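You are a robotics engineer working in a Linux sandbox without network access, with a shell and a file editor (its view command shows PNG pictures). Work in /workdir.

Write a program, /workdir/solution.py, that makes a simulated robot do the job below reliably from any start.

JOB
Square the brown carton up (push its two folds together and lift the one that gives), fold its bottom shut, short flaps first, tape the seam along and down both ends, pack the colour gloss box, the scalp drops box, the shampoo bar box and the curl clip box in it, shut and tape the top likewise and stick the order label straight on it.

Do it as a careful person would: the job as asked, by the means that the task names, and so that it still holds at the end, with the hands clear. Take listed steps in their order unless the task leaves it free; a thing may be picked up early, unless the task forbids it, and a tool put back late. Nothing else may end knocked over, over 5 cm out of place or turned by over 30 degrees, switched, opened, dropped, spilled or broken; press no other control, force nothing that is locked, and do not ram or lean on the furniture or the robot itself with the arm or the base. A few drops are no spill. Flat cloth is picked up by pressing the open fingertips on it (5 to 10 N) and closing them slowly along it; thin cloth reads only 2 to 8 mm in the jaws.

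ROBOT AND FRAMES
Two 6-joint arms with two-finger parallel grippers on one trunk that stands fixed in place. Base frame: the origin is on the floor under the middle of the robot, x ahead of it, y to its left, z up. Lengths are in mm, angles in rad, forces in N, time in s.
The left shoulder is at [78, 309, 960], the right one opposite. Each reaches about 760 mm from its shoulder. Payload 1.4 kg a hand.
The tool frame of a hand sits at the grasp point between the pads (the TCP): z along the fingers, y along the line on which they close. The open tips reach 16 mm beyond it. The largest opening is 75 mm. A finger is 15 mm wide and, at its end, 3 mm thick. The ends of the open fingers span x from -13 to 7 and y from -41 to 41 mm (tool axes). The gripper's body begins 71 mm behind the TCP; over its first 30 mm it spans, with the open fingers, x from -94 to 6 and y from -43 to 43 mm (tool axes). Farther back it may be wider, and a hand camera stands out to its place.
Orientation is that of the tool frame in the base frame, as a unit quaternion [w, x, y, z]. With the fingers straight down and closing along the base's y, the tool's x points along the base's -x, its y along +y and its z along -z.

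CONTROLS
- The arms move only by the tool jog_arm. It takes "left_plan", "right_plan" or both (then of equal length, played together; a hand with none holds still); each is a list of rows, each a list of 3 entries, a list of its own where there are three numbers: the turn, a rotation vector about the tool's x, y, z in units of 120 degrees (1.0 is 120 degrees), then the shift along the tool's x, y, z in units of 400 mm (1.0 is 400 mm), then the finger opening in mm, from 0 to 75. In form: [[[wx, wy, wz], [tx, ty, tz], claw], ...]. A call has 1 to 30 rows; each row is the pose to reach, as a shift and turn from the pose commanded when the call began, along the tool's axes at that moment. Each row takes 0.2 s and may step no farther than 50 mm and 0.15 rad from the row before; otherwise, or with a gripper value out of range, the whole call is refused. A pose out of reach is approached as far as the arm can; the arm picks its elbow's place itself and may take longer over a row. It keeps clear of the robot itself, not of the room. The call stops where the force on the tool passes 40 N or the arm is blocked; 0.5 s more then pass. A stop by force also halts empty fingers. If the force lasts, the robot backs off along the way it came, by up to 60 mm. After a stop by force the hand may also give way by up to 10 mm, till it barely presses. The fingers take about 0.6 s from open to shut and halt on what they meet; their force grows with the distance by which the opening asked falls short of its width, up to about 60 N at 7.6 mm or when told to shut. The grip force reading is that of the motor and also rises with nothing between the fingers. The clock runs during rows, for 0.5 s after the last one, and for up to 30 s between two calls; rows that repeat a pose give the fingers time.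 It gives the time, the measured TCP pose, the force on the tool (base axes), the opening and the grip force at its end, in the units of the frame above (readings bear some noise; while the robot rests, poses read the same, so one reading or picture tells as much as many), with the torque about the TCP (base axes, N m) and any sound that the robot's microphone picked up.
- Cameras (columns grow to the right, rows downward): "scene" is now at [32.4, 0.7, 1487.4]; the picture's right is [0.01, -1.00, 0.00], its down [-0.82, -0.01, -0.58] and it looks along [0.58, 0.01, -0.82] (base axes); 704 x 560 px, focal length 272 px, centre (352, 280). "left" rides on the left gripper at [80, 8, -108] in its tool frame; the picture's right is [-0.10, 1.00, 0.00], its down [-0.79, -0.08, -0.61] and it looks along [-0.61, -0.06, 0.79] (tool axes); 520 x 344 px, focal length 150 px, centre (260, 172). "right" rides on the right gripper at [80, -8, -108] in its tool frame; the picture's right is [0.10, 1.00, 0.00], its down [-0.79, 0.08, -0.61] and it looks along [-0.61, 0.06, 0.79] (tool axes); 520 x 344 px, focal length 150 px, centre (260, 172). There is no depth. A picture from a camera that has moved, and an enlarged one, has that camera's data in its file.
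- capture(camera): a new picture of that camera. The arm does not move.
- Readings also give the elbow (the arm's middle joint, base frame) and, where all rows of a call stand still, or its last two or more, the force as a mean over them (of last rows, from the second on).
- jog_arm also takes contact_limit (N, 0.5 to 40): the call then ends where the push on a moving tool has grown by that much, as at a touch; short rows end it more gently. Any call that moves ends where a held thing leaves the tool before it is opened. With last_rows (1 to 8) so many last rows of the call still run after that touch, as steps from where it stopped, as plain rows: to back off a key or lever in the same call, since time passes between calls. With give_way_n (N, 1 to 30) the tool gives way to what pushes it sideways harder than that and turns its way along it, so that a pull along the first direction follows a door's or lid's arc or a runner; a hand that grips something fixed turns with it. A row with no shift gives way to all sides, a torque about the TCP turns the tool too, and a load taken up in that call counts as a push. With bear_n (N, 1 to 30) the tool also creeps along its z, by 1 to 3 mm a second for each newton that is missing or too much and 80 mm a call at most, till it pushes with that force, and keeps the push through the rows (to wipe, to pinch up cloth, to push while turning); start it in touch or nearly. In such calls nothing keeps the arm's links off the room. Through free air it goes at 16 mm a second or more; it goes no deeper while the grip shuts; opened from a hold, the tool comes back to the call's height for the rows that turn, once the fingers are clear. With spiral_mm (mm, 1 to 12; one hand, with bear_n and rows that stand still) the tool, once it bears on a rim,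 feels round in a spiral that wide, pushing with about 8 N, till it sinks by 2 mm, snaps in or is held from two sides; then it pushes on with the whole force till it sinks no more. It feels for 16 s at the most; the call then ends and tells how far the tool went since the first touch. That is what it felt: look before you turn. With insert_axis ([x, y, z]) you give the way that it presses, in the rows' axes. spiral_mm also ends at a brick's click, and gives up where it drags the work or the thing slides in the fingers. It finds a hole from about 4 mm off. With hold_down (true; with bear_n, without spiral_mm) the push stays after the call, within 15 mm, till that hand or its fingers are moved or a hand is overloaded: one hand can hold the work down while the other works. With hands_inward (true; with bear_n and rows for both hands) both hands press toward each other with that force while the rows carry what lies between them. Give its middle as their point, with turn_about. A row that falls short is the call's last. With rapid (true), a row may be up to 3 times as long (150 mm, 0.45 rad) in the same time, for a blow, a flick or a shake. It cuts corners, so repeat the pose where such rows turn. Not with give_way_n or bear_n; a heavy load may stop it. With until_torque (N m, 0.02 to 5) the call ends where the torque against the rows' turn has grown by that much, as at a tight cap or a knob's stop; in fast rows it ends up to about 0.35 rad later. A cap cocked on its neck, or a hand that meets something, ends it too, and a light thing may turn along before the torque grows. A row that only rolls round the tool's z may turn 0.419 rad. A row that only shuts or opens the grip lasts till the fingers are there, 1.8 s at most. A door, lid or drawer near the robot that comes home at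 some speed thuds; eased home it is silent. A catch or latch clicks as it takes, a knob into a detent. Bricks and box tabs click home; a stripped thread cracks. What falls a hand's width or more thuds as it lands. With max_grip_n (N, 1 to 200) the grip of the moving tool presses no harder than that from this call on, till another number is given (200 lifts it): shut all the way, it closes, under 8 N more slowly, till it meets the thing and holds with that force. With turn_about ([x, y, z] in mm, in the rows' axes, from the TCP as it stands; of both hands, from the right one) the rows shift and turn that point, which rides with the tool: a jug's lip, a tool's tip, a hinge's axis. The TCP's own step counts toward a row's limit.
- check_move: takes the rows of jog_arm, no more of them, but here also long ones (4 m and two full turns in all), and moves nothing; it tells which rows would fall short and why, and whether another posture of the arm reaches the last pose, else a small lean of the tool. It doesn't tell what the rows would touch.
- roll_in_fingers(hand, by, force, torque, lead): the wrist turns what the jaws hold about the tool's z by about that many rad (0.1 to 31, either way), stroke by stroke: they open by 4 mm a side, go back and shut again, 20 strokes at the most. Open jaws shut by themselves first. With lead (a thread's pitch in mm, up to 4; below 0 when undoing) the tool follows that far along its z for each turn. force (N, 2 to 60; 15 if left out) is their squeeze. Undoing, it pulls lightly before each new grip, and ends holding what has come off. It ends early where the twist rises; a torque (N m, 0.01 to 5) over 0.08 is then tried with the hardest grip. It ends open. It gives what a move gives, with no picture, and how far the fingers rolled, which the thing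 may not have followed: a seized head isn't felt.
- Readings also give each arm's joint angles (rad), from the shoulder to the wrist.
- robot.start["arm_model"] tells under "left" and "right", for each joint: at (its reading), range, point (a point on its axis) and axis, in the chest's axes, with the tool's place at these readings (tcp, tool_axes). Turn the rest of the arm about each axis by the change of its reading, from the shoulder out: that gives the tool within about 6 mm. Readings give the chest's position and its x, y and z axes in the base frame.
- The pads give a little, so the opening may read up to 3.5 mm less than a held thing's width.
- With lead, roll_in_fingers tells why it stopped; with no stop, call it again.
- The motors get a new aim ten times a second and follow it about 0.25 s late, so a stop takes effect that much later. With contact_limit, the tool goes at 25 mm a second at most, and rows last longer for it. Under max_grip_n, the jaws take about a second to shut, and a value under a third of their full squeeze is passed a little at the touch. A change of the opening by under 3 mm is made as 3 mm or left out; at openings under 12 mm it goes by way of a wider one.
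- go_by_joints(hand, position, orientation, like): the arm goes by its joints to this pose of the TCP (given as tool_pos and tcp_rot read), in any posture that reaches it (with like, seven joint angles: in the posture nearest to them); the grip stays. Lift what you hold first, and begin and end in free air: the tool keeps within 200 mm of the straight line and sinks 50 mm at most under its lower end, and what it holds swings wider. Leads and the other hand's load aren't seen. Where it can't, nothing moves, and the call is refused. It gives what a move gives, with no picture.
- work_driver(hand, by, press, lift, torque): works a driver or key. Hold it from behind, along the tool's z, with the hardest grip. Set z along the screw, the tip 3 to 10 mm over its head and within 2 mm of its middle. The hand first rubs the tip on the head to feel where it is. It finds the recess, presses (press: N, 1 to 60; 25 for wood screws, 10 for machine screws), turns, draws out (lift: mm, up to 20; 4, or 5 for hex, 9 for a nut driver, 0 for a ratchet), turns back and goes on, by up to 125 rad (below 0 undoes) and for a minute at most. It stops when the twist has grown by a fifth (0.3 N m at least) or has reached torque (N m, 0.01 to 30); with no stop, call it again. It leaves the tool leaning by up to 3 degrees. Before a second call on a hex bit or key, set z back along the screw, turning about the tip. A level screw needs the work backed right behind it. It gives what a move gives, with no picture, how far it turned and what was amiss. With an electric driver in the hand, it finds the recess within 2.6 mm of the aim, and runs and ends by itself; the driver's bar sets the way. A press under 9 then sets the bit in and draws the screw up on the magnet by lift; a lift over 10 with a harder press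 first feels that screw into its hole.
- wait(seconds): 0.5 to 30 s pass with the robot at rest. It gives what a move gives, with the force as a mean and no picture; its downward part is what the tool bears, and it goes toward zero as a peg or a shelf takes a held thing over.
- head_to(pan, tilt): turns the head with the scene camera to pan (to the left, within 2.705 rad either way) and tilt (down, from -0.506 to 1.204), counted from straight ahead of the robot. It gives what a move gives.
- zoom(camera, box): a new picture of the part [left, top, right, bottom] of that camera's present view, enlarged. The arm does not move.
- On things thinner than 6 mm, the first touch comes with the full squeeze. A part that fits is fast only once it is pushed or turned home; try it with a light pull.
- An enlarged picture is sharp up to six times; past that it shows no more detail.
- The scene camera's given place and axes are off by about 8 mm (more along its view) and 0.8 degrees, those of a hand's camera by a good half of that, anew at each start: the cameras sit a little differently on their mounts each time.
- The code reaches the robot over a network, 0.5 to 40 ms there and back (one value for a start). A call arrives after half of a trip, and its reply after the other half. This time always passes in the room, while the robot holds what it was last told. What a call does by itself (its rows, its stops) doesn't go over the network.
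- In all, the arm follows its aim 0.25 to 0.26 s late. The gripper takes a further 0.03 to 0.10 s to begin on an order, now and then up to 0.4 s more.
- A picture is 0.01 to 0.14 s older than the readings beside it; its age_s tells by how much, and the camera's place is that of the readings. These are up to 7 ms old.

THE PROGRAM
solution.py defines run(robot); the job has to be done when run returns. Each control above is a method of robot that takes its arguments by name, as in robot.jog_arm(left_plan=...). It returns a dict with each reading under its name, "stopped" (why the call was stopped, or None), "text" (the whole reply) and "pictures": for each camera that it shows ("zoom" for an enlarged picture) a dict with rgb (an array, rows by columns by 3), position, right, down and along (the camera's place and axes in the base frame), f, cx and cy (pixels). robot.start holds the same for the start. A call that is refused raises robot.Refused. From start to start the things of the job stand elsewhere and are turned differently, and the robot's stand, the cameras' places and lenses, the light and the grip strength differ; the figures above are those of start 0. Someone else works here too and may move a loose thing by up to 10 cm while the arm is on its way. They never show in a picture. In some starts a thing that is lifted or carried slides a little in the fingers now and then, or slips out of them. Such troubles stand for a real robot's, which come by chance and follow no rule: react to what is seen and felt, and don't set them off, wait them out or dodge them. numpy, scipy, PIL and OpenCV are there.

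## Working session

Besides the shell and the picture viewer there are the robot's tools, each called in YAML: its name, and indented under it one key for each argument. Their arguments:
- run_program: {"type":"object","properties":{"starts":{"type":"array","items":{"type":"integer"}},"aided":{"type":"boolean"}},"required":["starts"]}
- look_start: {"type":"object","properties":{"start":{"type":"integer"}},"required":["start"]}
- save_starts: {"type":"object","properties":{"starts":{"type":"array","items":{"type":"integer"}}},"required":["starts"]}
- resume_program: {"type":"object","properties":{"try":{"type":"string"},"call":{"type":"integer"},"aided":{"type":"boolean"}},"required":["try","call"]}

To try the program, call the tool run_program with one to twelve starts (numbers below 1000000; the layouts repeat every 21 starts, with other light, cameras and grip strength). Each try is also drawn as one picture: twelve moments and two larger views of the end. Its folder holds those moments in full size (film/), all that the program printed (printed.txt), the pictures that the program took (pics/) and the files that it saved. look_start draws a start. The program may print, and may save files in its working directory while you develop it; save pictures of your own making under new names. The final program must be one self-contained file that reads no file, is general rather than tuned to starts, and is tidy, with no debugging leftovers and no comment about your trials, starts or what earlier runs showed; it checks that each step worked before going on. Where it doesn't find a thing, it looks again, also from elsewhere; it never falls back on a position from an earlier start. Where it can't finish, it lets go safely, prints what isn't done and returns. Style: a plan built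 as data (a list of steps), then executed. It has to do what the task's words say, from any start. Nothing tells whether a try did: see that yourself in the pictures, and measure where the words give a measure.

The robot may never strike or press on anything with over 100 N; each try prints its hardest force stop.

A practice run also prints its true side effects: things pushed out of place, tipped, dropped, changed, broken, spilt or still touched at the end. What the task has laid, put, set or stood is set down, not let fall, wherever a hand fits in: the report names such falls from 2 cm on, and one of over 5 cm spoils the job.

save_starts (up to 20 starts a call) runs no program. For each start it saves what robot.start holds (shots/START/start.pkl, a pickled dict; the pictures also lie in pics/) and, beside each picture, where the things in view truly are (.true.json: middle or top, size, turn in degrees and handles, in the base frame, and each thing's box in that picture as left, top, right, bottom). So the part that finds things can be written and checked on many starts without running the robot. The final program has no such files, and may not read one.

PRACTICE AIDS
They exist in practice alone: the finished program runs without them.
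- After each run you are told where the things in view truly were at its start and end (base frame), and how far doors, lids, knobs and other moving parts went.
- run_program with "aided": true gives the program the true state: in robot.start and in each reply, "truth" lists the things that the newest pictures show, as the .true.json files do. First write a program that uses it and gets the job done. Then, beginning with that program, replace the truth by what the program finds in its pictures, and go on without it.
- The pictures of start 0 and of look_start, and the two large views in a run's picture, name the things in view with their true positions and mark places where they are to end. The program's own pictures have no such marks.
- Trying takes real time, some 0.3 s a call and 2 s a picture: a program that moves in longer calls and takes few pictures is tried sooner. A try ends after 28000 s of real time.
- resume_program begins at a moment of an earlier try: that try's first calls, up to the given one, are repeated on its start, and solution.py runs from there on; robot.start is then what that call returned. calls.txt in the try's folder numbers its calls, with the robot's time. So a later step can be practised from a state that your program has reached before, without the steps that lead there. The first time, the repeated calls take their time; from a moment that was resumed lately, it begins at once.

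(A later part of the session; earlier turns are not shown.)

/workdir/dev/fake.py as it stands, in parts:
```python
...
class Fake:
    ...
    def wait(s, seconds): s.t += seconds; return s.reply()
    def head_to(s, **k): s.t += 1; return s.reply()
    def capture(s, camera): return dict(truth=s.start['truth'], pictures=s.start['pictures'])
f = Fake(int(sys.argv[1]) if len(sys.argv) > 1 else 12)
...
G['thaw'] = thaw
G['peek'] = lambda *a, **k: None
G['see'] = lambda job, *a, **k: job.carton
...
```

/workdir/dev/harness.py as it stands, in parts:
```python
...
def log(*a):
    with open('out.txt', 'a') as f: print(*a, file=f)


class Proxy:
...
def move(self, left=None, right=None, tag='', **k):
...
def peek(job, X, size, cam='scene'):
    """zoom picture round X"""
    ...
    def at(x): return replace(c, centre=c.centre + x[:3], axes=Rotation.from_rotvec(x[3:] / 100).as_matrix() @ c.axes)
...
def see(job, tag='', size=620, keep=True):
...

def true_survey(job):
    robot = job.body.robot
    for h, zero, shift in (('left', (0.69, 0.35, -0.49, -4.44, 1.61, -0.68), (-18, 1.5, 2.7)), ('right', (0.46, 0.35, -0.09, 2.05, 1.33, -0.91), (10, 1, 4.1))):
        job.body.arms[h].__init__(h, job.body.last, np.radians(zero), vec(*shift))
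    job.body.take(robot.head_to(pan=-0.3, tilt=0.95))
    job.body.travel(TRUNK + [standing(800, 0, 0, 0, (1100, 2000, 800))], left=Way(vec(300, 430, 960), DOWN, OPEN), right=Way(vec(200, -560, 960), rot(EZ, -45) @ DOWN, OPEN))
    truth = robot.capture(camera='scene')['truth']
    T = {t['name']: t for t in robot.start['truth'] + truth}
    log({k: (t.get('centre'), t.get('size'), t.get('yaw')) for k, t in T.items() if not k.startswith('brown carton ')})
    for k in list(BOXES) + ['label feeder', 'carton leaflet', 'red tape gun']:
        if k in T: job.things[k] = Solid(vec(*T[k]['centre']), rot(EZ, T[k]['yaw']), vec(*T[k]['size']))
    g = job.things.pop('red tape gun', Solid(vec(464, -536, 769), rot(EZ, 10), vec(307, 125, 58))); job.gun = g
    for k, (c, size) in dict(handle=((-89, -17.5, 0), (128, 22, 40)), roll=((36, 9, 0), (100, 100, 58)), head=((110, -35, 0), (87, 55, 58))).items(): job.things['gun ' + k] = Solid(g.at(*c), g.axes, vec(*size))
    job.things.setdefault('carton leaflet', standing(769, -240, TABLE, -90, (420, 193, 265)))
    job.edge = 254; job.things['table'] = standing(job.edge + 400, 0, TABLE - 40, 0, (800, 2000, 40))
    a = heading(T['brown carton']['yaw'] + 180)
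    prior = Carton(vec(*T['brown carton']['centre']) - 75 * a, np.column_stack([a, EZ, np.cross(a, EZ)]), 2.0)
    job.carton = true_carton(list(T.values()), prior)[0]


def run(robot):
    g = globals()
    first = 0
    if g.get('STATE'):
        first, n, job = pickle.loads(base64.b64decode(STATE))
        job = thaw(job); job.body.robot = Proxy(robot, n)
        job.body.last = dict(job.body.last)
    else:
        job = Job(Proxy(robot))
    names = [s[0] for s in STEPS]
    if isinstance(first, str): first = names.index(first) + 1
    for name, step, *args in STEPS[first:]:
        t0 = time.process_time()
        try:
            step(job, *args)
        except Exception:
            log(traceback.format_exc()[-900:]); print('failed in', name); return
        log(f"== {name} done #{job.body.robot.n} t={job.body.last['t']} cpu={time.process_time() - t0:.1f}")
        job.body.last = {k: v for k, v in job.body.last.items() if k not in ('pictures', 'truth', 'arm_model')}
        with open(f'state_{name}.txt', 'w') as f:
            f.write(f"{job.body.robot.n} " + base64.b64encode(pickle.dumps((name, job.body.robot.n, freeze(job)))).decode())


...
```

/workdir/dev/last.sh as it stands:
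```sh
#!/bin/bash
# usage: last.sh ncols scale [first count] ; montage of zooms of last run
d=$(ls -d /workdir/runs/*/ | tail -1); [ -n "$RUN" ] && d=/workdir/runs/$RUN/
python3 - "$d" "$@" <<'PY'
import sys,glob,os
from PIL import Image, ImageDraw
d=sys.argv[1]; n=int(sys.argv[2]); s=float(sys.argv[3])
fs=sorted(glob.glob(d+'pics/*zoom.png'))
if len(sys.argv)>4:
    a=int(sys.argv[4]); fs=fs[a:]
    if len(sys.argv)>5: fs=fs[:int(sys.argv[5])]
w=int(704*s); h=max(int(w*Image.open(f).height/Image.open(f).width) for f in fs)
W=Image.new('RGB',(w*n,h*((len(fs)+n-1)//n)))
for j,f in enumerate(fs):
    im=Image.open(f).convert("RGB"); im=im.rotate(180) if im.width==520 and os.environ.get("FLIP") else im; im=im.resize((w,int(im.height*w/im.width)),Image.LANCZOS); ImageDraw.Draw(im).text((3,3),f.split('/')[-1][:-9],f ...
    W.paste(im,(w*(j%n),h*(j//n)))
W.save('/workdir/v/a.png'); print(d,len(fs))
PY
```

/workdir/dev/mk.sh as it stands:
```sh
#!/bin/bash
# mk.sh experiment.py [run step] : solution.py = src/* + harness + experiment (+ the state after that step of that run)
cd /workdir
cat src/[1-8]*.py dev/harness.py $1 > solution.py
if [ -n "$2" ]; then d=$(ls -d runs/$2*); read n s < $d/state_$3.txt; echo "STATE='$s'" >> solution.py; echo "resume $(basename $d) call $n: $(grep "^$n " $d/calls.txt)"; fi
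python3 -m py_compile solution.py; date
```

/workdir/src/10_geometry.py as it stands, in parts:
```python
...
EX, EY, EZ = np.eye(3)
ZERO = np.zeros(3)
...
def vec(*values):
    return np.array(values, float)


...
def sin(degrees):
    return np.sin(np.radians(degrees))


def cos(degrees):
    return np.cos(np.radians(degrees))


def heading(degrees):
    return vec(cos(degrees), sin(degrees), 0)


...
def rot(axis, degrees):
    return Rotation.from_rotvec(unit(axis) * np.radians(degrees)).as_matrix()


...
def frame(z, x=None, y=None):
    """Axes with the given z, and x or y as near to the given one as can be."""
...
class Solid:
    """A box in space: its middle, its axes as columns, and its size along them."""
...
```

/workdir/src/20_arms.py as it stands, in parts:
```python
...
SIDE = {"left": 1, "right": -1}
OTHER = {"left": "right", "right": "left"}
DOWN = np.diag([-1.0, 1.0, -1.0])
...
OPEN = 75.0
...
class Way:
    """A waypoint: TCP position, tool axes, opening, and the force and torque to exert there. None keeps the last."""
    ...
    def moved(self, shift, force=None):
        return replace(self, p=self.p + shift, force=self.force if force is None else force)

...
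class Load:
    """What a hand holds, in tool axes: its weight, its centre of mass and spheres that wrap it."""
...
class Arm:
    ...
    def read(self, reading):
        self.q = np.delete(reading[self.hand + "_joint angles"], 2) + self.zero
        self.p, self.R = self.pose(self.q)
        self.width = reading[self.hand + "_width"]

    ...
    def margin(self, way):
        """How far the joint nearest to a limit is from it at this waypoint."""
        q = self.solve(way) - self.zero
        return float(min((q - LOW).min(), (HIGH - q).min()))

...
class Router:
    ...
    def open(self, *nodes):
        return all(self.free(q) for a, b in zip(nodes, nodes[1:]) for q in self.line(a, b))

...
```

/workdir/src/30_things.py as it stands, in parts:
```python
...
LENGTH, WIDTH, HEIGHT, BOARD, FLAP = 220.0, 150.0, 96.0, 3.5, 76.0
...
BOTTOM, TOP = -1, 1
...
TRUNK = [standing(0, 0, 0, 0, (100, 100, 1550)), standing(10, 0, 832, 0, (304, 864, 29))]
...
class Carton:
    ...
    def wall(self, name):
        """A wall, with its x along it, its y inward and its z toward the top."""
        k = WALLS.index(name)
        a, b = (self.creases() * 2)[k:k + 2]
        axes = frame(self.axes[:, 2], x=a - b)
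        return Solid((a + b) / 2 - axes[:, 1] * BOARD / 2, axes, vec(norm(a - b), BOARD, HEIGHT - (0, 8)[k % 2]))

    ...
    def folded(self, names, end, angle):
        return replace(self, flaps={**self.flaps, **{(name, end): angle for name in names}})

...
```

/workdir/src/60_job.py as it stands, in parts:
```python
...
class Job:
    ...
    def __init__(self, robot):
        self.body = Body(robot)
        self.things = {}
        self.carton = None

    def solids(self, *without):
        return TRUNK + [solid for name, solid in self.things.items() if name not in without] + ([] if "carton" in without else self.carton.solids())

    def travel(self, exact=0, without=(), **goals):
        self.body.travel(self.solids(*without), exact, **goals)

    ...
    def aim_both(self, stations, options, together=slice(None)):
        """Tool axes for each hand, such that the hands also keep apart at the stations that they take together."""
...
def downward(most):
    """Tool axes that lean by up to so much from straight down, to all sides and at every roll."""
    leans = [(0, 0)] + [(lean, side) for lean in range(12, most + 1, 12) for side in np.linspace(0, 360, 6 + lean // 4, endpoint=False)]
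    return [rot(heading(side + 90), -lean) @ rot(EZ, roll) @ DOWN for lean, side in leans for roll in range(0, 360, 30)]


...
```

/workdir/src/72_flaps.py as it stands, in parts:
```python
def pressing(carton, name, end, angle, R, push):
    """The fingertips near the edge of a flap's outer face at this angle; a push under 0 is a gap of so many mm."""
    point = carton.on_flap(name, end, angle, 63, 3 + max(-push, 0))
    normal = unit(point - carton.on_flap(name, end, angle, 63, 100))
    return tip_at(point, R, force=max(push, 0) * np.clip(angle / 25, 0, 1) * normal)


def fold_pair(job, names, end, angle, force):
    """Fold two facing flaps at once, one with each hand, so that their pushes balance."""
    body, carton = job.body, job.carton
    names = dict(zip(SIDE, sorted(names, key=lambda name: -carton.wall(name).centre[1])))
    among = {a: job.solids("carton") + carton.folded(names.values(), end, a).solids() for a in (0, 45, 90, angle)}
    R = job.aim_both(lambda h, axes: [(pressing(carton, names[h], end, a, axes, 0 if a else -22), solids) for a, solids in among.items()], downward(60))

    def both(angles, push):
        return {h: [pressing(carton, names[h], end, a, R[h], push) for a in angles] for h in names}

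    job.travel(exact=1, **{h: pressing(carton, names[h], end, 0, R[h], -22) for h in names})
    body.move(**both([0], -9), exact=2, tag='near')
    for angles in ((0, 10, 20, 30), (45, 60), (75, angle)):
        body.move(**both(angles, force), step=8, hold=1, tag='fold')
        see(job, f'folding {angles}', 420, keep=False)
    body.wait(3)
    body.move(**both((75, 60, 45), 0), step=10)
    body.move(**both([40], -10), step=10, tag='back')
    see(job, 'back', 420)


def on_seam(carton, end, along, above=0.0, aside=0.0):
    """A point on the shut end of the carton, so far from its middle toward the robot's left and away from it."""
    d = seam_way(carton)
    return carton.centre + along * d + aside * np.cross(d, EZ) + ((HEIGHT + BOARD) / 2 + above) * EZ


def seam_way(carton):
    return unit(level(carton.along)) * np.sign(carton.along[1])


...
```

```bash
cd /workdir && cat $(ls -d runs/*/ | tail -1)out.txt; dev/last.sh 3 0.6 -5
```

```text
== up done #92 t=155.8 cpu=0.0
aim both 0.63 [(np.float64(0.63), [0.57, -0.48, -0.67], [-0.78, -0.57, -0.25]), (np.float64(1.05), [0.2, 0.35, -0.91], [-0.52, 0.83, 0.2])]
  near #98 t=171.5 l tip=[ 539.1 -128.1  976.5] e=[1.1 1.6 1.5] re=[-0.2 -0.2  0.2] w=0.0
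  near #98 t=171.5 r tip=[ 362.8 -172.5  975.5] e=[ 0.7 -0.2  0.5] re=[ 0.1 -0.2  0.1] w=0.0
  fold #99 t=173.9 l tip=[ 523.4 -125.8  976.4] e=[24.3 14.2  7.1] re=[-0.2 -2.5  3.3] w=0.0
  fold #99 t=173.9 r tip=[ 388.1 -165.8  968.6] e=[-13.   -4.1  -0.1] re=[-0.5  2.5 -0.1] w=0.0
  SEE folding (0, 10, 20, 30) #100 c=[ 450.5 -148.4  864. ] psi=107.4 up=[-0.  -0.1] ang=89.9 bb=13 bt=2 fb=13 ft=-0 lb=78 rb=78 err=0.6
  fold #101 t=175.9 l tip=[ 530.3 -119.4  975. ] e=[53.7 26.2 25.9] re=[-1.6 -7.4  8.2] w=0.0
  fold #101 t=175.9 r tip=[ 393.5 -161.8  958.1] e=[-30.7  -6.4  10.8] re=[-1.   5.5  0.4] w=0.0
  SEE folding (45, 60) #102 c=[ 457.8 -145.5  863.9] psi=107.9 up=[0.2 0. ] ang=89.9 bb=14 bt=7 fb=14 ft=-5 lb=78 rb=78 err=0.7
  fold #103 t=178.0 l tip=[ 543.5 -114.9  973.4] e=[76.1 33.  53.9] re=[ -3.9 -12.1  12.6] w=0.0
  fold #103 t=178.0 r tip=[ 403.1 -157.6  941. ] e=[-31.8  -5.3  24.5] re=[0.1 5.  0.2] w=0.0
  SEE folding (75, 90) #104 c=[ 470.7 -141.5  861.4] psi=107.8 up=[0.3 0.1] ang=89.9 bb=15 bt=17 fb=15 ft=-15 lb=79 rb=79 err=0.8
  back #107 t=184.5 l tip=[ 520.3 -126.1  983.2] e=[22.6 14.  12.8] re=[ 0.2 -3.8  4.3] w=0.0
  back #107 t=184.5 r tip=[ 383.1 -164.7  963.5] e=[-19.2  -3.4  -5.9] re=[-1.   4.6  0.4] w=0.0
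  SEE back #108 c=[ 455.7 -148.7  868. ] psi=110.7 up=[-2.8 -1. ] ang=89.8 bb=16 bt=6 fb=12 ft=-4 lb=80 rb=80 err=0.5
== long done #108 t=184.5 cpu=2.3
== park done #109 t=189.0 cpu=0.1
aim left 1.04 [0.2, -0.54, -0.82] [-0.29, 0.77, -0.57]
  shut #112 t=199.1 l tip=[413.4 -70.6 894. ] e=[-18.3  16.2 -23.8] re=[ 5.2  4.4 -0.4] w=39.9
  SEE held #113 c=[ 388.7 -131.1  873.5] psi=91.3 up=[4.9 2.9] ang=87.9 bb=3 bt=8 fb=4 ft=-3 lb=121 lt=-0 rb=77 err=0.7
== hold done #113 t=199.1 cpu=0.2
/workdir/runs/039_start12/ 5
```

View /workdir/v/a.png

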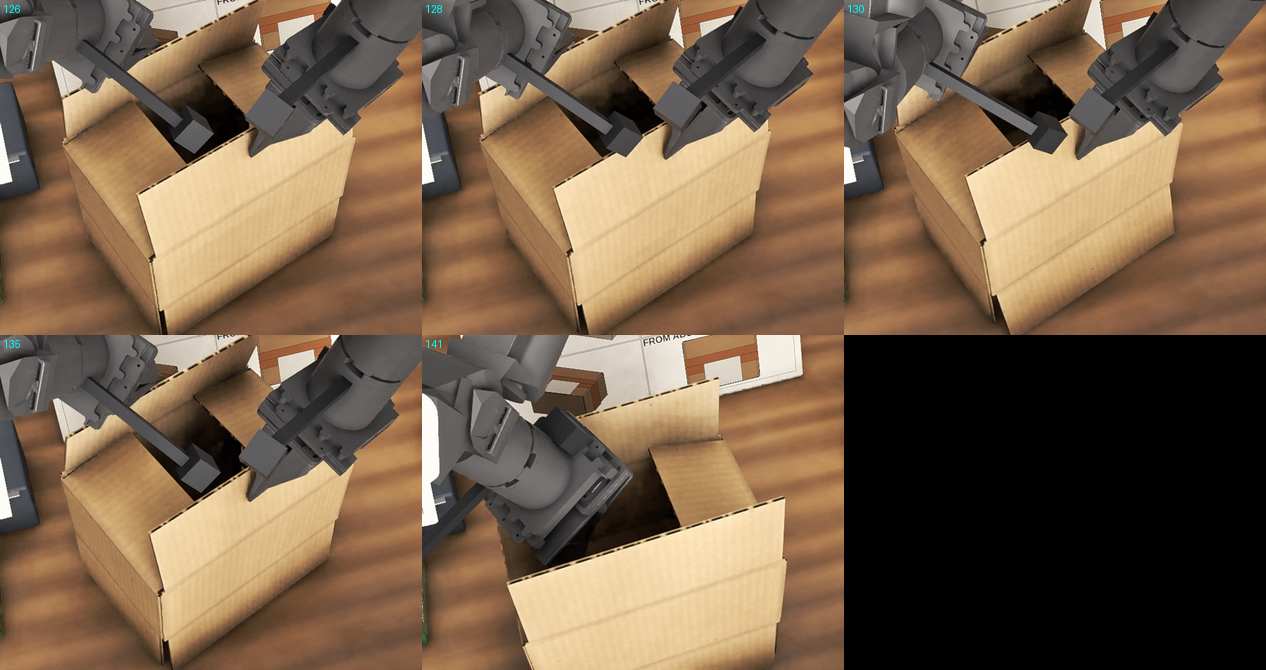

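```bash
cd /workdir
cat > dev/x6.py <<'E'
def test(job):
    body, carton, end = job.body, job.carton, BOTTOM
    R={h:a.goal.R for h,a in body.arms.items()}
    for h,name,times in (('left','left',(3,6,15)),('right','right',(30,30))):
        o=OTHER[h]; body.move(**{o:pressing(carton,o,end,20,R[o],-5)})
        for t in times:
            body.move(**{h:[pressing(carton,name,end,a,R[h],4) for a in (60,75,90,105,120,130)]},step=10,hold=1,tag='over')
            see(job,'over',420,keep=False)
            body.wait(t)
            body.move(**{h:[pressing(carton,name,end,a,R[h],0) for a in (120,105,90,75,55)]},step=15)
            see(job,f'after {t}',420,keep=False)
    for t in (10,30,30):
        body.wait(t); see(job,'rest',420,keep=False)
STEPS=[('look',None),('test',test)]
E
dev/mk.sh dev/x6.py 037 look && python3 dev/fake.py | grep -v "tip="
```

```text
resume 037_start12 call 91: 91 155.1 s zoom
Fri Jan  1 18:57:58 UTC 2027
== test done #111 t=184.2 cpu=0.1
```

resume_program:
  try: "037_start12"
  call: 91
  aided: true

```text
start 12: the program ran to its end; ended at 346 s after 33 calls; force stops 0; side effects: none; picture: runs/040_start12/film.png
truly, at the start (base frame, mm): brown carton middle [440.0, -145.0, 742.0], turned -90.0 degrees; colour gloss box middle [359.0, 245.0, 758.0], turned 14.0 degrees; brown carton inside top [398.0, -145.0, 818.0], turned -90.0 degrees; scalp drops box middle [491.0, 96.0, 758.0], turned 84.0 degrees; shampoo bar box middle [310.0, 81.0, 755.0], turned -53.0 degrees; curl clip box middle [533.0, 201.0, 752.0], turned -28.0 degrees; order label middle [590.0, 80.0, 815.0], turned -90.0 degrees; brown carton left bottom flap middle [358.0, -110.0, 748.0], turned to 0.0 degrees (shut 90.0, open 0.0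); brown carton front bottom flap middle [354.0, -145.0, 742.0], turned to 0.0 degrees (shut 90.0, open 0.0); brown carton left wall middle [440.0, -110.0, 748.0], turned to 2.0 degrees (shut 90.0, open 0.0); brown carton back bottom flap middle [354.0, -295.0, 751.0], turned to 0.0 degrees (shut 90.0, open 0.0); brown carton left top flap middle [522.0, -110.0, 748.0], turned to 0.0 degrees (shut 90.0, open 0.0); brown carton front top flap middle [526.0, -145.0, 742.0], turned to 0.0 degrees (shut 90.0, open 0.0); brown carton back wall middle [440.0, -295.0, 751.0], turned to 178.0 degrees (shut 90.0, open 0.0); brown carton back top flap middle [526.0, -295.0, 751.0], turned to 0.0 degrees (shut 90.0, open 0.0); label feeder middle [616.0, 80.0, 777.0], turned -90.0 degrees
truly, at the end (base frame, mm): brown carton middle [375.0, -184.0, 864.0], turned -74.0 degrees; colour gloss box middle [359.0, 245.0, 758.0], turned 14.0 degrees; brown carton inside top [449.0, -163.0, 906.0], turned -74.0 degrees; scalp drops box middle [491.0, 96.0, 758.0], turned 84.0 degrees; shampoo bar box middle [310.0, 81.0, 755.0], turned -53.0 degrees; curl clip box middle [533.0, 201.0, 752.0], turned -28.0 degrees; order label middle [590.0, 80.0, 815.0], turned -90.0 degrees; brown carton right bottom flap middle [472.0, -238.0, 914.0], turned to 80.7 degrees (shut 90.0, open 0.0); brown carton left bottom flap middle [428.0, -93.0, 924.0], turned to 65.4 degrees (shut 90.0, open 0.0); brown carton back bottom flap middle [526.0, -149.0, 950.0], turned to -0.8 degrees (shut 90.0, open 0.0); brown carton front bottom flap middle [375.0, -184.0, 950.0], turned to -0.1 degrees (shut 90.0, open 0.0); brown carton left wall middle [421.0, -59.0, 864.0], turned to 87.4 degrees (shut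 90.0, open 0.0); brown carton right wall middle [480.0, -274.0, 864.0], turned to 87.4 degrees (shut 90.0, open 0.0); brown carton back wall middle [525.0, -149.0, 864.0], turned to 92.6 degrees (shut 90.0, open 0.0); brown carton right top flap middle [480.0, -274.0, 782.0], turned to 1.0 degrees (shut 90.0, open 0.0); brown carton left top flap middle [421.0, -59.0, 782.0], turned to 0.0 degrees (shut 90.0, open 0.0)
truly, parts that move: brown carton left bottom flap turns from 90 (shut) to 0 (open) degrees: 0 at the start, 0 to 135.9 on the way, 65.4 at the end; brown carton front bottom flap turns from 90 (shut) to 0 (open) degrees: 0 at the start, -0.1 to 0 on the way, -0.1 at the end; brown carton left wall turns from 90 (shut) to 0 (open) degrees: 2 at the start, 2 to 88.2 on the way, 87.4 at the end; brown carton back bottom flap turns from 90 (shut) to 0 (open) degrees: 0 at the start, -0.8 to 0 on the way, -0.8 at the end; brown carton left top flap turns from 90 (shut) to 0 (open) degrees: 0 at the start, 0 to 0 on the way, 0 at the end; brown carton front top flap turns from 90 (shut) to 0 (open) degrees: 0 at the start, 0 to 1 on the way, 0.8 at the end; brown carton back wall turns from 90 (shut) to 0 (open) degrees: 178 at the start, 91.8 to 178 on the way, 92.6 at the end; brown carton back top flap turns from 90 (shut) to 0 (open) degrees: 0 at the start, 0 to 1.4 on the way, 1.3 at the end
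```

```bash
cd /workdir && cat $(ls -d runs/*/ | tail -1)out.txt
```

```text
  over #93 t=159.0 l tip=[419.7 -76.9 852.1] e=[-12.2  15.3 -18.3] re=[3.5 3.9 0.6] w=0.0
  SEE over #94 c=[ 440.4 -120.   864. ] psi=103.2 up=[-0.1 -0. ] ang=87.8 bt=0 fb=-0 ft=1 lb=136 lt=-0 rb=77 err=0.8
  SEE after 3 #97 c=[ 444.1 -115.8  864. ] psi=101.0 up=[-0.  0.] ang=87.8 bb=-1 fb=-0 ft=1 lb=81 lt=-0 rb=77 err=0.5
  over #98 t=168.4 l tip=[422.4 -75.2 851.9] e=[ -9.8  16.9 -18.5] re=[3.7 3.4 1. ] w=0.0
  SEE over #99 c=[ 443.2 -114.5  864. ] psi=101.2 up=[0. 0.] ang=87.3 bt=0 fb=-0 ft=1 lb=133 lt=-0 rb=77 err=0.4
  SEE after 6 #102 c=[ 446.  -111.2  864. ] psi=99.9 up=[-0. -0.] ang=87.4 bb=-1 fb=-0 ft=1 lb=81 lt=-0 rb=77 err=0.7
  over #103 t=181.0 l tip=[421.2 -73.3 848.9] e=[-10.8  18.7 -21.4] re=[4.2 4.  1.1] w=0.0
  SEE over #104 c=[ 443. -104.  864.] psi=100.0 up=[-0. -0.] ang=87.2 bt=0 fb=-0 ft=1 lb=128 lt=-0 rb=77 err=0.5
  SEE after 15 #107 c=[ 444.7 -100.5  864. ] psi=98.8 up=[0. 0.] ang=87.4 bb=-1 fb=-0 ft=1 lb=81 lt=-0 rb=77 err=0.5
  over #109 t=204.0 r tip=[ 465.9 -255.7  895.2] e=[ -1.8 -43.8  23.9] re=[-10.4  -1.5  -2.7] w=0.0
  SEE over #110 c=[ 454.9 -151.3  894. ] psi=98.9 up=[  2.3 -20.4] ang=87.4 bb=-1 fb=-0 lb=81 lt=-0 rb=119 rt=-0 err=0.5
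  SEE after 30 #113 c=[ 437.  -131.2  864. ] psi=105.1 up=[-0. -0.] ang=87.2 bb=-1 fb=-0 lb=65 lt=0 rb=76 rt=1 err=0.4
  over #114 t=240.4 r tip=[ 461.  -216.4  865.3] e=[-5.8 -7.  -5.8] re=[-1.8  1.6 -0.3] w=0.0
  SEE over #115 c=[ 443.3 -161.   864. ] psi=105.4 up=[-0.  0.] ang=87.3 bb=-1 bt=1 fb=-0 lb=66 rb=134 rt=1 err=0.4
  SEE after 30 #118 c=[ 450.2 -166.4  864. ] psi=105.5 up=[-0. -0.] ang=87.4 bb=-1 bt=1 fb=-0 lb=65 rb=81 rt=1 err=0.5
  SEE rest #120 c=[ 450.3 -166.5  864. ] psi=105.5 up=[-0. -0.] ang=87.4 bb=-1 fb=-0 lb=65 lt=0 rb=81 rt=1 err=0.5
  SEE rest #122 c=[ 450.3 -166.5  864. ] psi=105.5 up=[-0. -0.] ang=87.4 bb=-1 fb=-0 lb=65 lt=0 rb=81 rt=1 err=0.5
  SEE rest #124 c=[ 450.3 -166.5  864. ] psi=105.5 up=[-0. -0.] ang=87.4 bb=-1 fb=-0 lb=65 lt=0 rb=81 rt=1 err=0.5
== test done #124 t=345.5 cpu=1.0
```

```bash
cd /workdir
python3 - <<'E'
s=open('src/72_flaps.py').read()
a=s.index('def fold_pair'); b=s.index('def on_seam')
s=s[:a]+'''def fold_pair(job, names, end, angle, force):
    """Fold two facing flaps at once, one with each hand, so that their pushes balance."""
    body, carton = job.body, job.carton
    names = dict(zip(SIDE, sorted(names, key=lambda name: -carton.wall(name).centre[1])))
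    among = {a: job.solids("carton") + carton.folded(names.values(), end, a).solids() for a in (0, 45, 90, angle)}
    R = job.aim_both(lambda h, axes: [(pressing(carton, names[h], end, a, axes, 0 if a else -22), solids) for a, solids in among.items()], downward(60))

    def both(angles, push):
        return {h: [pressing(carton, names[h], end, a, R[h], push) for a in angles] for h in names}

    job.travel(exact=1, **{h: pressing(carton, names[h], end, 0, R[h], -22) for h in names})
    body.move(**both([0], -9), exact=2, tag='near')
    for angles in ((0, 10, 20, 30), (45, 60), np.linspace(60, angle, 6)[1:]):
        body.move(**both(angles, force), step=6, hold=1, tag='fold')
        see(job, f'folding {angles}', 420, keep=False)
    body.wait(6)
    body.move(**both(np.linspace(angle, 0.45 * angle, 6), 0), step=10)
    body.move(**both([0.4 * angle], -10), step=10, tag='back')
    see(job, 'back', 420)


'''+s[b:]
open('src/72_flaps.py','w').write(s)
E
cat > dev/x5.py <<'E'
def park(job):
    job.travel(right=Way(vec(300, -520, 960), rot(EZ, -45) @ DOWN))
STEPS=[('turn1',None),('short',fold_pair,('left','right'),BOTTOM,130,5),('long',fold_pair,('front','back'),BOTTOM,90,6)]
E
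dev/mk.sh dev/x5.py 035 turn1 && python3 dev/fake.py | grep -v "tip="
```

```text
resume 035_start12 call 67: 67 114.8 s zoom
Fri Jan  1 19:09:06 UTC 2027
aim both 0.39 [(np.float64(0.61), [0.18, -0.56, -0.81], [-0.44, 0.69, -0.57]), (np.float64(0.39), [0.2, 0.35, -0.91], [-0.46, -0.79, -0.41])]
== short done #75 t=23.3 cpu=2.2
aim both 0.2 [(np.float64(0.2), [0.57, -0.48, -0.67], [0.78, 0.57, 0.25]), (np.float64(1.05), [0.0, 0.41, -0.91], [-0.87, -0.46, -0.2])]
== long done #85 t=51.8 cpu=2.0
```

resume_program:
  try: "035_start12"
  call: 67
  aided: true

```text
start 12: the program ran to its end; ended at 175 s after 29 calls; force stops 0; side effects: none; picture: runs/041_start12/film.png
truly, at the start (base frame, mm): brown carton middle [440.0, -145.0, 742.0], turned -90.0 degrees; colour gloss box middle [359.0, 245.0, 758.0], turned 14.0 degrees; brown carton inside top [398.0, -145.0, 818.0], turned -90.0 degrees; scalp drops box middle [491.0, 96.0, 758.0], turned 84.0 degrees; shampoo bar box middle [310.0, 81.0, 755.0], turned -53.0 degrees; curl clip box middle [533.0, 201.0, 752.0], turned -28.0 degrees; order label middle [590.0, 80.0, 815.0], turned -90.0 degrees; brown carton left bottom flap middle [358.0, -110.0, 748.0], turned to 0.0 degrees (shut 90.0, open 0.0); brown carton front bottom flap middle [354.0, -145.0, 742.0], turned to 0.0 degrees (shut 90.0, open 0.0); brown carton left wall middle [440.0, -110.0, 748.0], turned to 2.0 degrees (shut 90.0, open 0.0); brown carton back bottom flap middle [354.0, -295.0, 751.0], turned to 0.0 degrees (shut 90.0, open 0.0); brown carton left top flap middle [522.0, -110.0, 748.0], turned to 0.0 degrees (shut 90.0, open 0.0); brown carton front top flap middle [526.0, -145.0, 742.0], turned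 to 0.0 degrees (shut 90.0, open 0.0); brown carton back wall middle [440.0, -295.0, 751.0], turned to 178.0 degrees (shut 90.0, open 0.0); brown carton back top flap middle [526.0, -295.0, 751.0], turned to 0.0 degrees (shut 90.0, open 0.0); label feeder middle [616.0, 80.0, 777.0], turned -90.0 degrees
truly, at the end (base frame, mm): brown carton middle [379.0, -170.0, 864.0], turned -70.0 degrees; colour gloss box middle [359.0, 245.0, 758.0], turned 14.0 degrees; scalp drops box middle [491.0, 96.0, 758.0], turned 84.0 degrees; shampoo bar box middle [310.0, 81.0, 755.0], turned -53.0 degrees; curl clip box middle [533.0, 201.0, 752.0], turned -28.0 degrees; order label middle [590.0, 80.0, 815.0], turned -90.0 degrees; brown carton front bottom flap middle [407.0, -159.0, 935.0], turned to 52.4 degrees (shut 90.0, open 0.0); brown carton back bottom flap middle [495.0, -129.0, 935.0], turned to 52.6 degrees (shut 90.0, open 0.0); brown carton left bottom flap middle [425.0, -75.0, 910.0], turned to 87.7 degrees (shut 90.0, open 0.0); brown carton right bottom flap middle [477.0, -213.0, 910.0], turned to 87.7 degrees (shut 90.0, open 0.0); brown carton back wall middle [524.0, -119.0, 864.0], turned to 90.8 degrees (shut 90.0, open 0.0); brown carton left wall middle [413.0, -39.0, 864.0], turned to 89.2 degrees (shut 90.0, open 0.0); brown carton right wall middle [490.0, -249.0, 864.0], turned to 89.2 degrees (shut 90.0, open 0.0); brown carton front top flap middle [378.0, -170.0, 778.0], turned to -0.9 degrees (shut 90.0, open 0.0); brown carton back top flap middle [522.0, -119.0, 778.0], turned to 2.1 degrees (shut 90.0, open 0.0); brown carton left top flap middle [413.0, -39.0, 782.0], turned to -0.0 degrees (shut 90.0, open 0.0)
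truly, parts that move: brown carton left bottom flap turns from 90 (shut) to 0 (open) degrees: 0 at the start, 0 to 141.4 on the way, 87.7 at the end; brown carton front bottom flap turns from 90 (shut) to 0 (open) degrees: 0 at the start, 0 to 90.3 on the way, 52.4 at the end; brown carton left wall turns from 90 (shut) to 0 (open) degrees: 2 at the start, 2 to 89.7 on the way, 89.2 at the end; brown carton back bottom flap turns from 90 (shut) to 0 (open) degrees: 0 at the start, -0.8 to 90.3 on the way, 52.6 at the end; brown carton left top flap turns from 90 (shut) to 0 (open) degrees: 0 at the start, 0 to 0 on the way, -0 at the end; brown carton front top flap turns from 90 (shut) to 0 (open) degrees: 0 at the start, -1 to 0.6 on the way, -0.9 at the end; brown carton back wall turns from 90 (shut) to 0 (open) degrees: 178 at the start, 90.3 to 178 on the way, 90.8 at the end; brown carton back top flap turns from 90 (shut) to 0 (open) degrees: 0 at the start, 0 to 2.1 on the way, 2.1 at the end
```

```bash
cd /workdir && cat $(ls -d runs/*/ | tail -1)out.txt; dev/last.sh 4 0.5 -8
```

```text
aim both 0.39 [(np.float64(0.61), [0.18, -0.56, -0.81], [-0.44, 0.69, -0.57]), (np.float64(0.39), [0.2, 0.35, -0.91], [-0.46, -0.79, -0.41])]
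  near #70 t=123.6 l tip=[415.9 -28.3 971. ] e=[-0.7 -0.2 -0. ] re=[ 0.1 -0.1  0. ] w=0.0
  near #70 t=123.6 r tip=[ 480.7 -271.2  972.3] e=[-0.3 -0.5  1.3] re=[ 0.2 -0.   0.2] w=0.0
  fold #71 t=125.9 l tip=[423.6 -65.1 961.4] e=[-3.1  2.9 -3.5] re=[ 0.3  1.  -0.2] w=0.0
  fold #71 t=125.9 r tip=[ 470.6 -231.   962.3] e=[ 0.  -0.  -2.5] re=[-0.1  0.3 -0. ] w=0.0
  SEE folding (0, 10, 20, 30) #72 c=[ 449.  -148.8  864. ] psi=105.1 up=[0. 0.] ang=89.6 bb=-1 fb=-0 lb=28 lt=-0 rb=30 rt=-0 err=0.4
  fold #73 t=128.0 l tip=[429.7 -90.  937.7] e=[-3.3  1.8 -5.8] re=[0.9 1.2 0.1] w=0.0
  fold #73 t=128.0 r tip=[ 464.8 -210.4  941.8] e=[ 0.4 -3.2 -1.7] re=[-0.8  0.5 -0.2] w=0.0
  SEE folding (45, 60) #74 c=[ 449.  -148.8  864. ] psi=105.1 up=[0. 0.] ang=89.6 bb=-1 fb=-0 lb=61 lt=-0 rb=59 rt=-0 err=0.4
  fold #75 t=131.8 l tip=[428.1 -85.2 865.1] e=[-4.7  5.5 -5.8] re=[1.5 1.3 0.6] w=0.0
  fold #75 t=131.8 r tip=[ 459.8 -216.8  862.8] e=[-4.4 -8.5 -8.1] re=[-1.9  1.7 -0.5] w=0.0
  SEE folding [ 74.  88. 102. 116. 130.] #76 c=[ 449.  -148.5  864. ] psi=105.0 up=[-0. -0.] ang=89.6 bb=-1 fb=-0 lb=141 lt=-0 rb=142 rt=-0 err=0.6
  back #79 t=142.4 l tip=[431.3 -79.1 955.9] e=[ 1.   1.6 -2.4] re=[0.3 0.4 0.4] w=0.0
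  back #79 t=142.4 r tip=[ 468.4 -216.7  957.7] e=[ 1.   1.5 -0.7] re=[ 0.1 -0.2  0.3] w=0.0
  SEE back #80 c=[ 449.8 -148.2  864. ] psi=105.1 up=[-0.1 -0. ] ang=89.5 bb=-1 fb=-0 lb=84 lt=-0 rb=86 rt=-0 err=0.5
== short done #80 t=142.4 cpu=2.2
aim both 0.63 [(np.float64(0.63), [0.57, -0.48, -0.67], [-0.78, -0.57, -0.25]), (np.float64(1.05), [0.2, 0.35, -0.91], [-0.98, 0.04, -0.2])]
  near #86 t=156.6 l tip=[ 537.6 -126.2  973.9] e=[ 0.2 -0.9 -1.3] re=[ 0.  -0.3  0.2] w=0.0
  near #86 t=156.6 r tip=[ 360.8 -171.7  973.7] e=[-1.2 -0.5 -1.2] re=[-0.2  0.3 -0.1] w=0.0
  fold #87 t=159.0 l tip=[ 496.9 -132.   965.2] e=[-0.5  3.9 -3.6] re=[0.5 0.6 0.3] w=0.0
  fold #87 t=159.0 r tip=[ 398.  -163.9  965.3] e=[-3.6 -3.3 -3.5] re=[-0.7  1.  -0.2] w=0.0
  SEE folding (0, 10, 20, 30) #88 c=[ 448.5 -146.   864. ] psi=110.2 up=[-0.  0.] ang=89.5 bb=34 bt=1 fb=27 ft=0 lb=85 rb=86 err=0.2
  fold #89 t=161.0 l tip=[ 466.  -141.1  937.4] e=[-7.3  1.2 -9.8] re=[ 1.4  1.3 -0.2] w=0.0
  fold #89 t=161.0 r tip=[ 419.6 -155.6  944.1] e=[-5.8 -1.5 -3.3] re=[-0.3  1.7 -0.1] w=0.0
  SEE folding (45, 60) #90 c=[ 449.5 -145.   864. ] psi=110.1 up=[-0.  0.] ang=89.7 bb=73 bt=2 fb=59 ft=-1 lb=88 rb=89 err=0.3
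  fold #91 t=163.9 l tip=[ 461.3 -141.6  915.1] e=[-1.8  3.5 -1.4] re=[0.7 0.6 0.2] w=0.0
  fold #91 t=163.9 r tip=[ 427.1 -153.5  915.7] e=[-8.7 -2.1 -0.9] re=[-0.6  2.1 -0.3] w=0.0
  SEE folding [66. 72. 78. 84. 90.] #92 c=[ 450.1 -145.   864. ] psi=110.1 up=[-0. -0.] ang=89.7 bb=90 bt=2 fb=90 ft=-1 lb=90 rb=90 err=0.6
  back #95 t=174.6 l tip=[ 502.3 -134.5  976.9] e=[2.4 1.  5.1] re=[-0.5 -0.5  0.4] w=0.0
  back #95 t=174.6 r tip=[ 400.4 -159.   971.9] e=[0.6 2.  0.2] re=[ 0.2 -0.5 -0. ] w=0.0
  SEE back #96 c=[ 451.5 -144.3  864. ] psi=110.2 up=[0. 0.] ang=89.2 bb=53 bt=2 fb=52 ft=-1 lb=88 rb=88 err=0.4
== long done #96 t=174.6 cpu=2.1
/workdir/runs/041_start12/ 8
```

View /workdir/v/a.png

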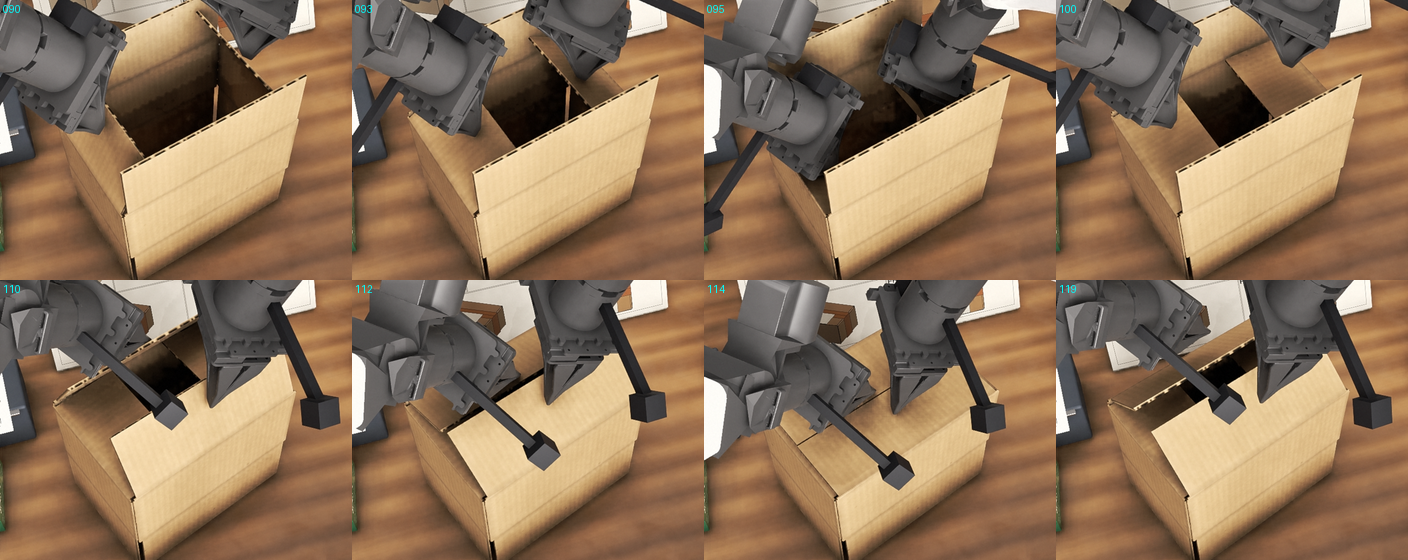

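```bash
cd /workdir
python3 - <<'E'
s=open('src/30_things.py').read()
s=s.rstrip('\n')+'''


# The tape gun, in its own axes: from the handle to the roller, toward the blade's side, and up as it lies.
GUN_SIZE, GUN_WEIGHT, GUN_MASS_CENTRE = vec(307, 125, 58), 4.5, vec(18, -2, -2)
HANDLE, ROLL, ROLLER, ROLLER_RADIUS = vec(-50, -17.5, -4), vec(36, 9, 0), vec(141.5, -50, 0), 12.0
GUN_SPHERES = np.array([(u, -17.5, -4, 22) for u in range(-135, -30, 25)] + [(*(ROLL + 30 * heading(a)), 33) for a in range(0, 360, 60)]
                       + [(141.5, -50, n, 13) for n in (-16, 0, 16)] + [(100, -30, -18, 18), (122, -35, -14, 17), (122, -32, 12, 15)])


def gun_parts(gun):
    parts = (((-89, -17.5, -4), (128, 22, 40)), (ROLL, (100, 100, 58)), ((110, -35, 0), (87, 55, 58)))
    return [Solid(gun.at(*middle), gun.axes, vec(*size)) for middle, size in parts]


'''
open('src/30_things.py','w').write(s)
s=open('src/60_job.py').read()
s=s.replace('''        return TRUNK + [solid for name, solid in self.things.items() if name not in without] + ([] if "carton" in without else self.carton.solids())
''','''        solids = TRUNK + [solid for name, solid in self.things.items() if name not in without]
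        return solids + ([] if "carton" in without else self.carton.solids()) + ([] if "gun" in without or self.held else gun_parts(self.gun))
''').replace('''        self.carton = None
''','''        self.carton = self.gun = self.held = None
''')
open('src/60_job.py','w').write(s)
s=open('dev/harness.py').read()
s=s.replace('''    for k, (c, size) in dict(handle=((-89, -17.5, 0), (128, 22, 40)), roll=((36, 9, 0), (100, 100, 58)), head=((110, -35, 0), (87, 55, 58))).items(): job.things['gun ' + k] = Solid(g.at(*c), g.axes, vec(*size))
''','')
s=s.replace('''        job.body.last = dict(job.body.last)
''','''        job.body.last = dict(job.body.last); vars(job).setdefault('held', None)
        job.things = {k: v for k, v in job.things.items() if not k.startswith('gun ')}
''')
s=s.replace('''def true_survey(job):''','''def see_gun(job, size=450):
    peek(job, job.gun.centre, size)
    t = [t for t in job.body.robot.truth if t['name'] == 'red tape gun'][0]
    log('  GUN', t)
    job.gun = Solid(vec(*t['centre']), rot(EZ, t['yaw']), GUN_SIZE)


def true_survey(job):''')
open('dev/harness.py','w').write(s)
s=open('dev/fake.py').read()
s=s.replace("G['peek'] =","G['see_gun'] = lambda *a, **k: None\nG['peek'] =")
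open('dev/fake.py','w').write(s)
E
cat > src/74_tape.py <<'E'
# ---------------------------------------------------------------- taping

def on_handle(gun, twist, grip):
    u, w, n = (rot(EZ, twist) @ gun.axes).T
    return Way(gun.at(*HANDLE), frame(sin(20) * u - cos(20) * n, y=-w), grip, ZERO, ZERO)


def take_gun(job):
    body, arm = job.body, job.body.right
    see_gun(job)
    twist = max(range(0, 16, 3), key=lambda t: min(arm.margin(on_handle(job.gun, t, OPEN)), 0.15) - t / 1000)
    take = on_handle(job.gun, twist, OPEN)
    log('twist', twist, arm.margin(take))
    job.travel(right=take.moved(70 * EZ))
    body.move(right=take, step=15, exact=2, tag='down')
    body.move(right=Way(grip=0.0), hold=3, tag='shut')
    see_gun(job)
    job.held = held = Solid(arm.R.T @ (job.gun.centre - arm.p), arm.R.T @ job.gun.axes, GUN_SIZE)
    arm.load = Load(GUN_WEIGHT, held.at(*GUN_MASS_CENTRE), np.array([(*held.at(*s[:3]), s[3]) for s in GUN_SPHERES]))
    body.move(right=arm.goal.moved(90 * EZ), step=12, hold=1, tag='lifted')
    peek(job, arm.p + 60 * arm.R[:, 0], 400, 'right')


def rolling(job, end, s, h, pitch, force=ZERO):
    """The gun with its roller so far along the seam and above it, and its handle so steeply ahead."""
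    d = seam_way(job.carton)
    u, w = -cos(pitch) * d - sin(pitch) * EZ, cos(pitch) * EZ - sin(pitch) * d
    R = np.column_stack([u, w, np.cross(u, w)]) @ job.held.axes.T
    lever = R @ job.held.at(*ROLLER)
    return Way(on_seam(job.carton, end, s, h) - lever, R, 0.0, force, np.cross(lever, force) / 1000)


def tape(job, end):
    body, d = job.body, seam_way(job.carton)
    half = LENGTH / 2 + BOARD
    def look(s, h):
        peek(job, on_seam(job.carton, end, s, h), 260, 'left'); see(job, f's={s}', 420, keep=False)
        log('   ', [t for t in job.body.robot.truth if 'tape' in t['name']])
    job.travel(right=rolling(job, end, -half - 40, -55, 88))
    body.move(right=rolling(job, end, -half - 22, -55, 88), step=10, exact=2, tag='near')
    look(-half, -55)
    body.move(right=rolling(job, end, -half - 12, -55, 88, 4 * d), step=4, hold=2, tag='press')
    look(-half, -55)
    body.move(right=rolling(job, end, -half - 12, -10, 88, 4 * d + 1.5 * EZ), step=6, hold=1, tag='up')
    look(-half, -10)
    body.move(right=[rolling(job, end, -half - 12 * cos(a), 12 * sin(a), 88, 4 * (cos(a) * d - sin(a) * EZ) + 1.5 * (sin(a) * d + cos(a) * EZ)) for a in (0, 30, 60, 90)], step=5, hold=1, tag='round')
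    look(-half, 10)
    body.move(right=rolling(job, end, -40, 12, 80, 1.5 * d - 6 * EZ), step=8, hold=1, tag='along')
    look(-60, 10)
E
cat > dev/x7.py <<'E'
def up(job):
    b=job.body; b.move(**{h:a.goal.moved(-25*a.R[:,2]) for h,a in b.arms.items()})
STEPS=[('long',None),('up',up),('gun',take_gun),('hold',hold_shut,BOTTOM,14),('tape',tape,BOTTOM)]
E
dev/mk.sh dev/x7.py 041 long && sed -i "s/    def capture(s, camera)/    def zoom(s, **k): return dict(truth=s.start['truth'])\n    def capture(s, camera)/" dev/fake.py && python3 dev/fake.py | grep -v "tip="
```

```text
resume 041_start12 call 96: 96 174.7 s zoom
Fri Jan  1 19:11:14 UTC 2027
== up done #97 t=0.9 cpu=0.0
twist 15 0.1878113060171922
== gun done #102 t=14.0 cpu=0.1
aim left 1.04 [0.2, -0.54, -0.82] [-0.28, 0.77, -0.57]
== hold done #104 t=22.8 cpu=0.2
    []
    []
    []
    []
    []
== tape done #111 t=44.7 cpu=0.3
```

resume_program:
  try: "041_start12"
  call: 96
  aided: true

```text
start 12: the program ran to its end; ended at 176 s after 2 calls; force stops 0; side effects: none; picture: runs/042_start12/film.png
truly, at the start (base frame, mm): brown carton middle [440.0, -145.0, 742.0], turned -90.0 degrees; colour gloss box middle [359.0, 245.0, 758.0], turned 14.0 degrees; brown carton inside top [398.0, -145.0, 818.0], turned -90.0 degrees; scalp drops box middle [491.0, 96.0, 758.0], turned 84.0 degrees; shampoo bar box middle [310.0, 81.0, 755.0], turned -53.0 degrees; curl clip box middle [533.0, 201.0, 752.0], turned -28.0 degrees; order label middle [590.0, 80.0, 815.0], turned -90.0 degrees; brown carton left bottom flap middle [358.0, -110.0, 748.0], turned to 0.0 degrees (shut 90.0, open 0.0); brown carton front bottom flap middle [354.0, -145.0, 742.0], turned to 0.0 degrees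 (shut 90.0, open 0.0); brown carton left wall middle [440.0, -110.0, 748.0], turned to 2.0 degrees (shut 90.0, open 0.0); brown carton back bottom flap middle [354.0, -295.0, 751.0], turned to 0.0 degrees (shut 90.0, open 0.0); brown carton left top flap middle [522.0, -110.0, 748.0], turned to 0.0 degrees (shut 90.0, open 0.0); brown carton front top flap middle [526.0, -145.0, 742.0], turned to 0.0 degrees (shut 90.0, open 0.0); brown carton back wall middle [440.0, -295.0, 751.0], turned to 178.0 degrees (shut 90.0, open 0.0); brown carton back top flap middle [526.0, -295.0, 751.0], turned to 0.0 degrees (shut 90.0, open 0.0); label feeder middle [616.0, 80.0, 777.0], turned -90.0 degrees
truly, at the end (base frame, mm): brown carton middle [379.0, -170.0, 864.0], turned -70.0 degrees; colour gloss box middle [359.0, 245.0, 758.0], turned 14.0 degrees; scalp drops box middle [491.0, 96.0, 758.0], turned 84.0 degrees; shampoo bar box middle [310.0, 81.0, 755.0], turned -53.0 degrees; curl clip box middle [533.0, 201.0, 752.0], turned -28.0 degrees; order label middle [590.0, 80.0, 815.0], turned -90.0 degrees; brown carton back bottom flap middle [495.0, -129.0, 935.0], turned to 52.6 degrees (shut 90.0, open 0.0); brown carton front bottom flap middle [407.0, -159.0, 935.0], turned to 52.4 degrees (shut 90.0, open 0.0); brown carton left bottom flap middle [425.0, -75.0, 910.0], turned to 87.7 degrees (shut 90.0, open 0.0); brown carton right bottom flap middle [477.0, -213.0, 910.0], turned to 87.7 degrees (shut 90.0, open 0.0); brown carton back wall middle [524.0, -119.0, 864.0], turned to 90.8 degrees (shut 90.0, open 0.0); brown carton left wall middle [413.0, -39.0, 864.0], turned to 89.2 degrees (shut 90.0, open 0.0); brown carton right wall middle [490.0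, -249.0, 864.0], turned to 89.2 degrees (shut 90.0, open 0.0); brown carton front top flap middle [378.0, -170.0, 778.0], turned to -0.9 degrees (shut 90.0, open 0.0); brown carton back top flap middle [522.0, -119.0, 778.0], turned to 2.1 degrees (shut 90.0, open 0.0); brown carton left top flap middle [413.0, -39.0, 782.0], turned to -0.0 degrees (shut 90.0, open 0.0)
truly, parts that move: brown carton left bottom flap turns from 90 (shut) to 0 (open) degrees: 0 at the start, 0 to 141.4 on the way, 87.7 at the end; brown carton front bottom flap turns from 90 (shut) to 0 (open) degrees: 0 at the start, 0 to 90.3 on the way, 52.4 at the end; brown carton left wall turns from 90 (shut) to 0 (open) degrees: 2 at the start, 2 to 89.7 on the way, 89.2 at the end; brown carton back bottom flap turns from 90 (shut) to 0 (open) degrees: 0 at the start, -0.8 to 90.3 on the way, 52.6 at the end; brown carton left top flap turns from 90 (shut) to 0 (open) degrees: 0 at the start, 0 to 0 on the way, -0 at the end; brown carton front top flap turns from 90 (shut) to 0 (open) degrees: 0 at the start, -1 to 0.6 on the way, -0.9 at the end; brown carton back wall turns from 90 (shut) to 0 (open) degrees: 178 at the start, 90.3 to 178 on the way, 90.8 at the end; brown carton back top flap turns from 90 (shut) to 0 (open) degrees: 0 at the start, 0 to 2.1 on the way, 2.1 at the end
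failed in gun
```

```bash
cd /workdir && cat $(ls -d runs/*/ | tail -1)out.txt; FLIP=1 dev/last.sh 4 0.55 -12
```

```text
== up done #97 t=175.7 cpu=0.0
Traceback (most recent call last):
  File "solution.py", line 1033, in run
    step(job, *args)
    ~~~~^^^^^^^^^^^^
  File "solution.py", line 846, in take_gun
    see_gun(job)
    ~~~~~~~^^^^^
  File "solution.py", line 994, in see_gun
    t = [t for t in job.body.robot.truth if t['name'] == 'red tape gun'][0]
        ~~~~~~~~~~~~~~~~~~~~~~~~~~~~~~~~~~~~~~~~~~~~~~~~~~~~~~~~~~~~~~~~^^^
IndexError: list index out of range

/workdir/runs/042_start12/ 2
```

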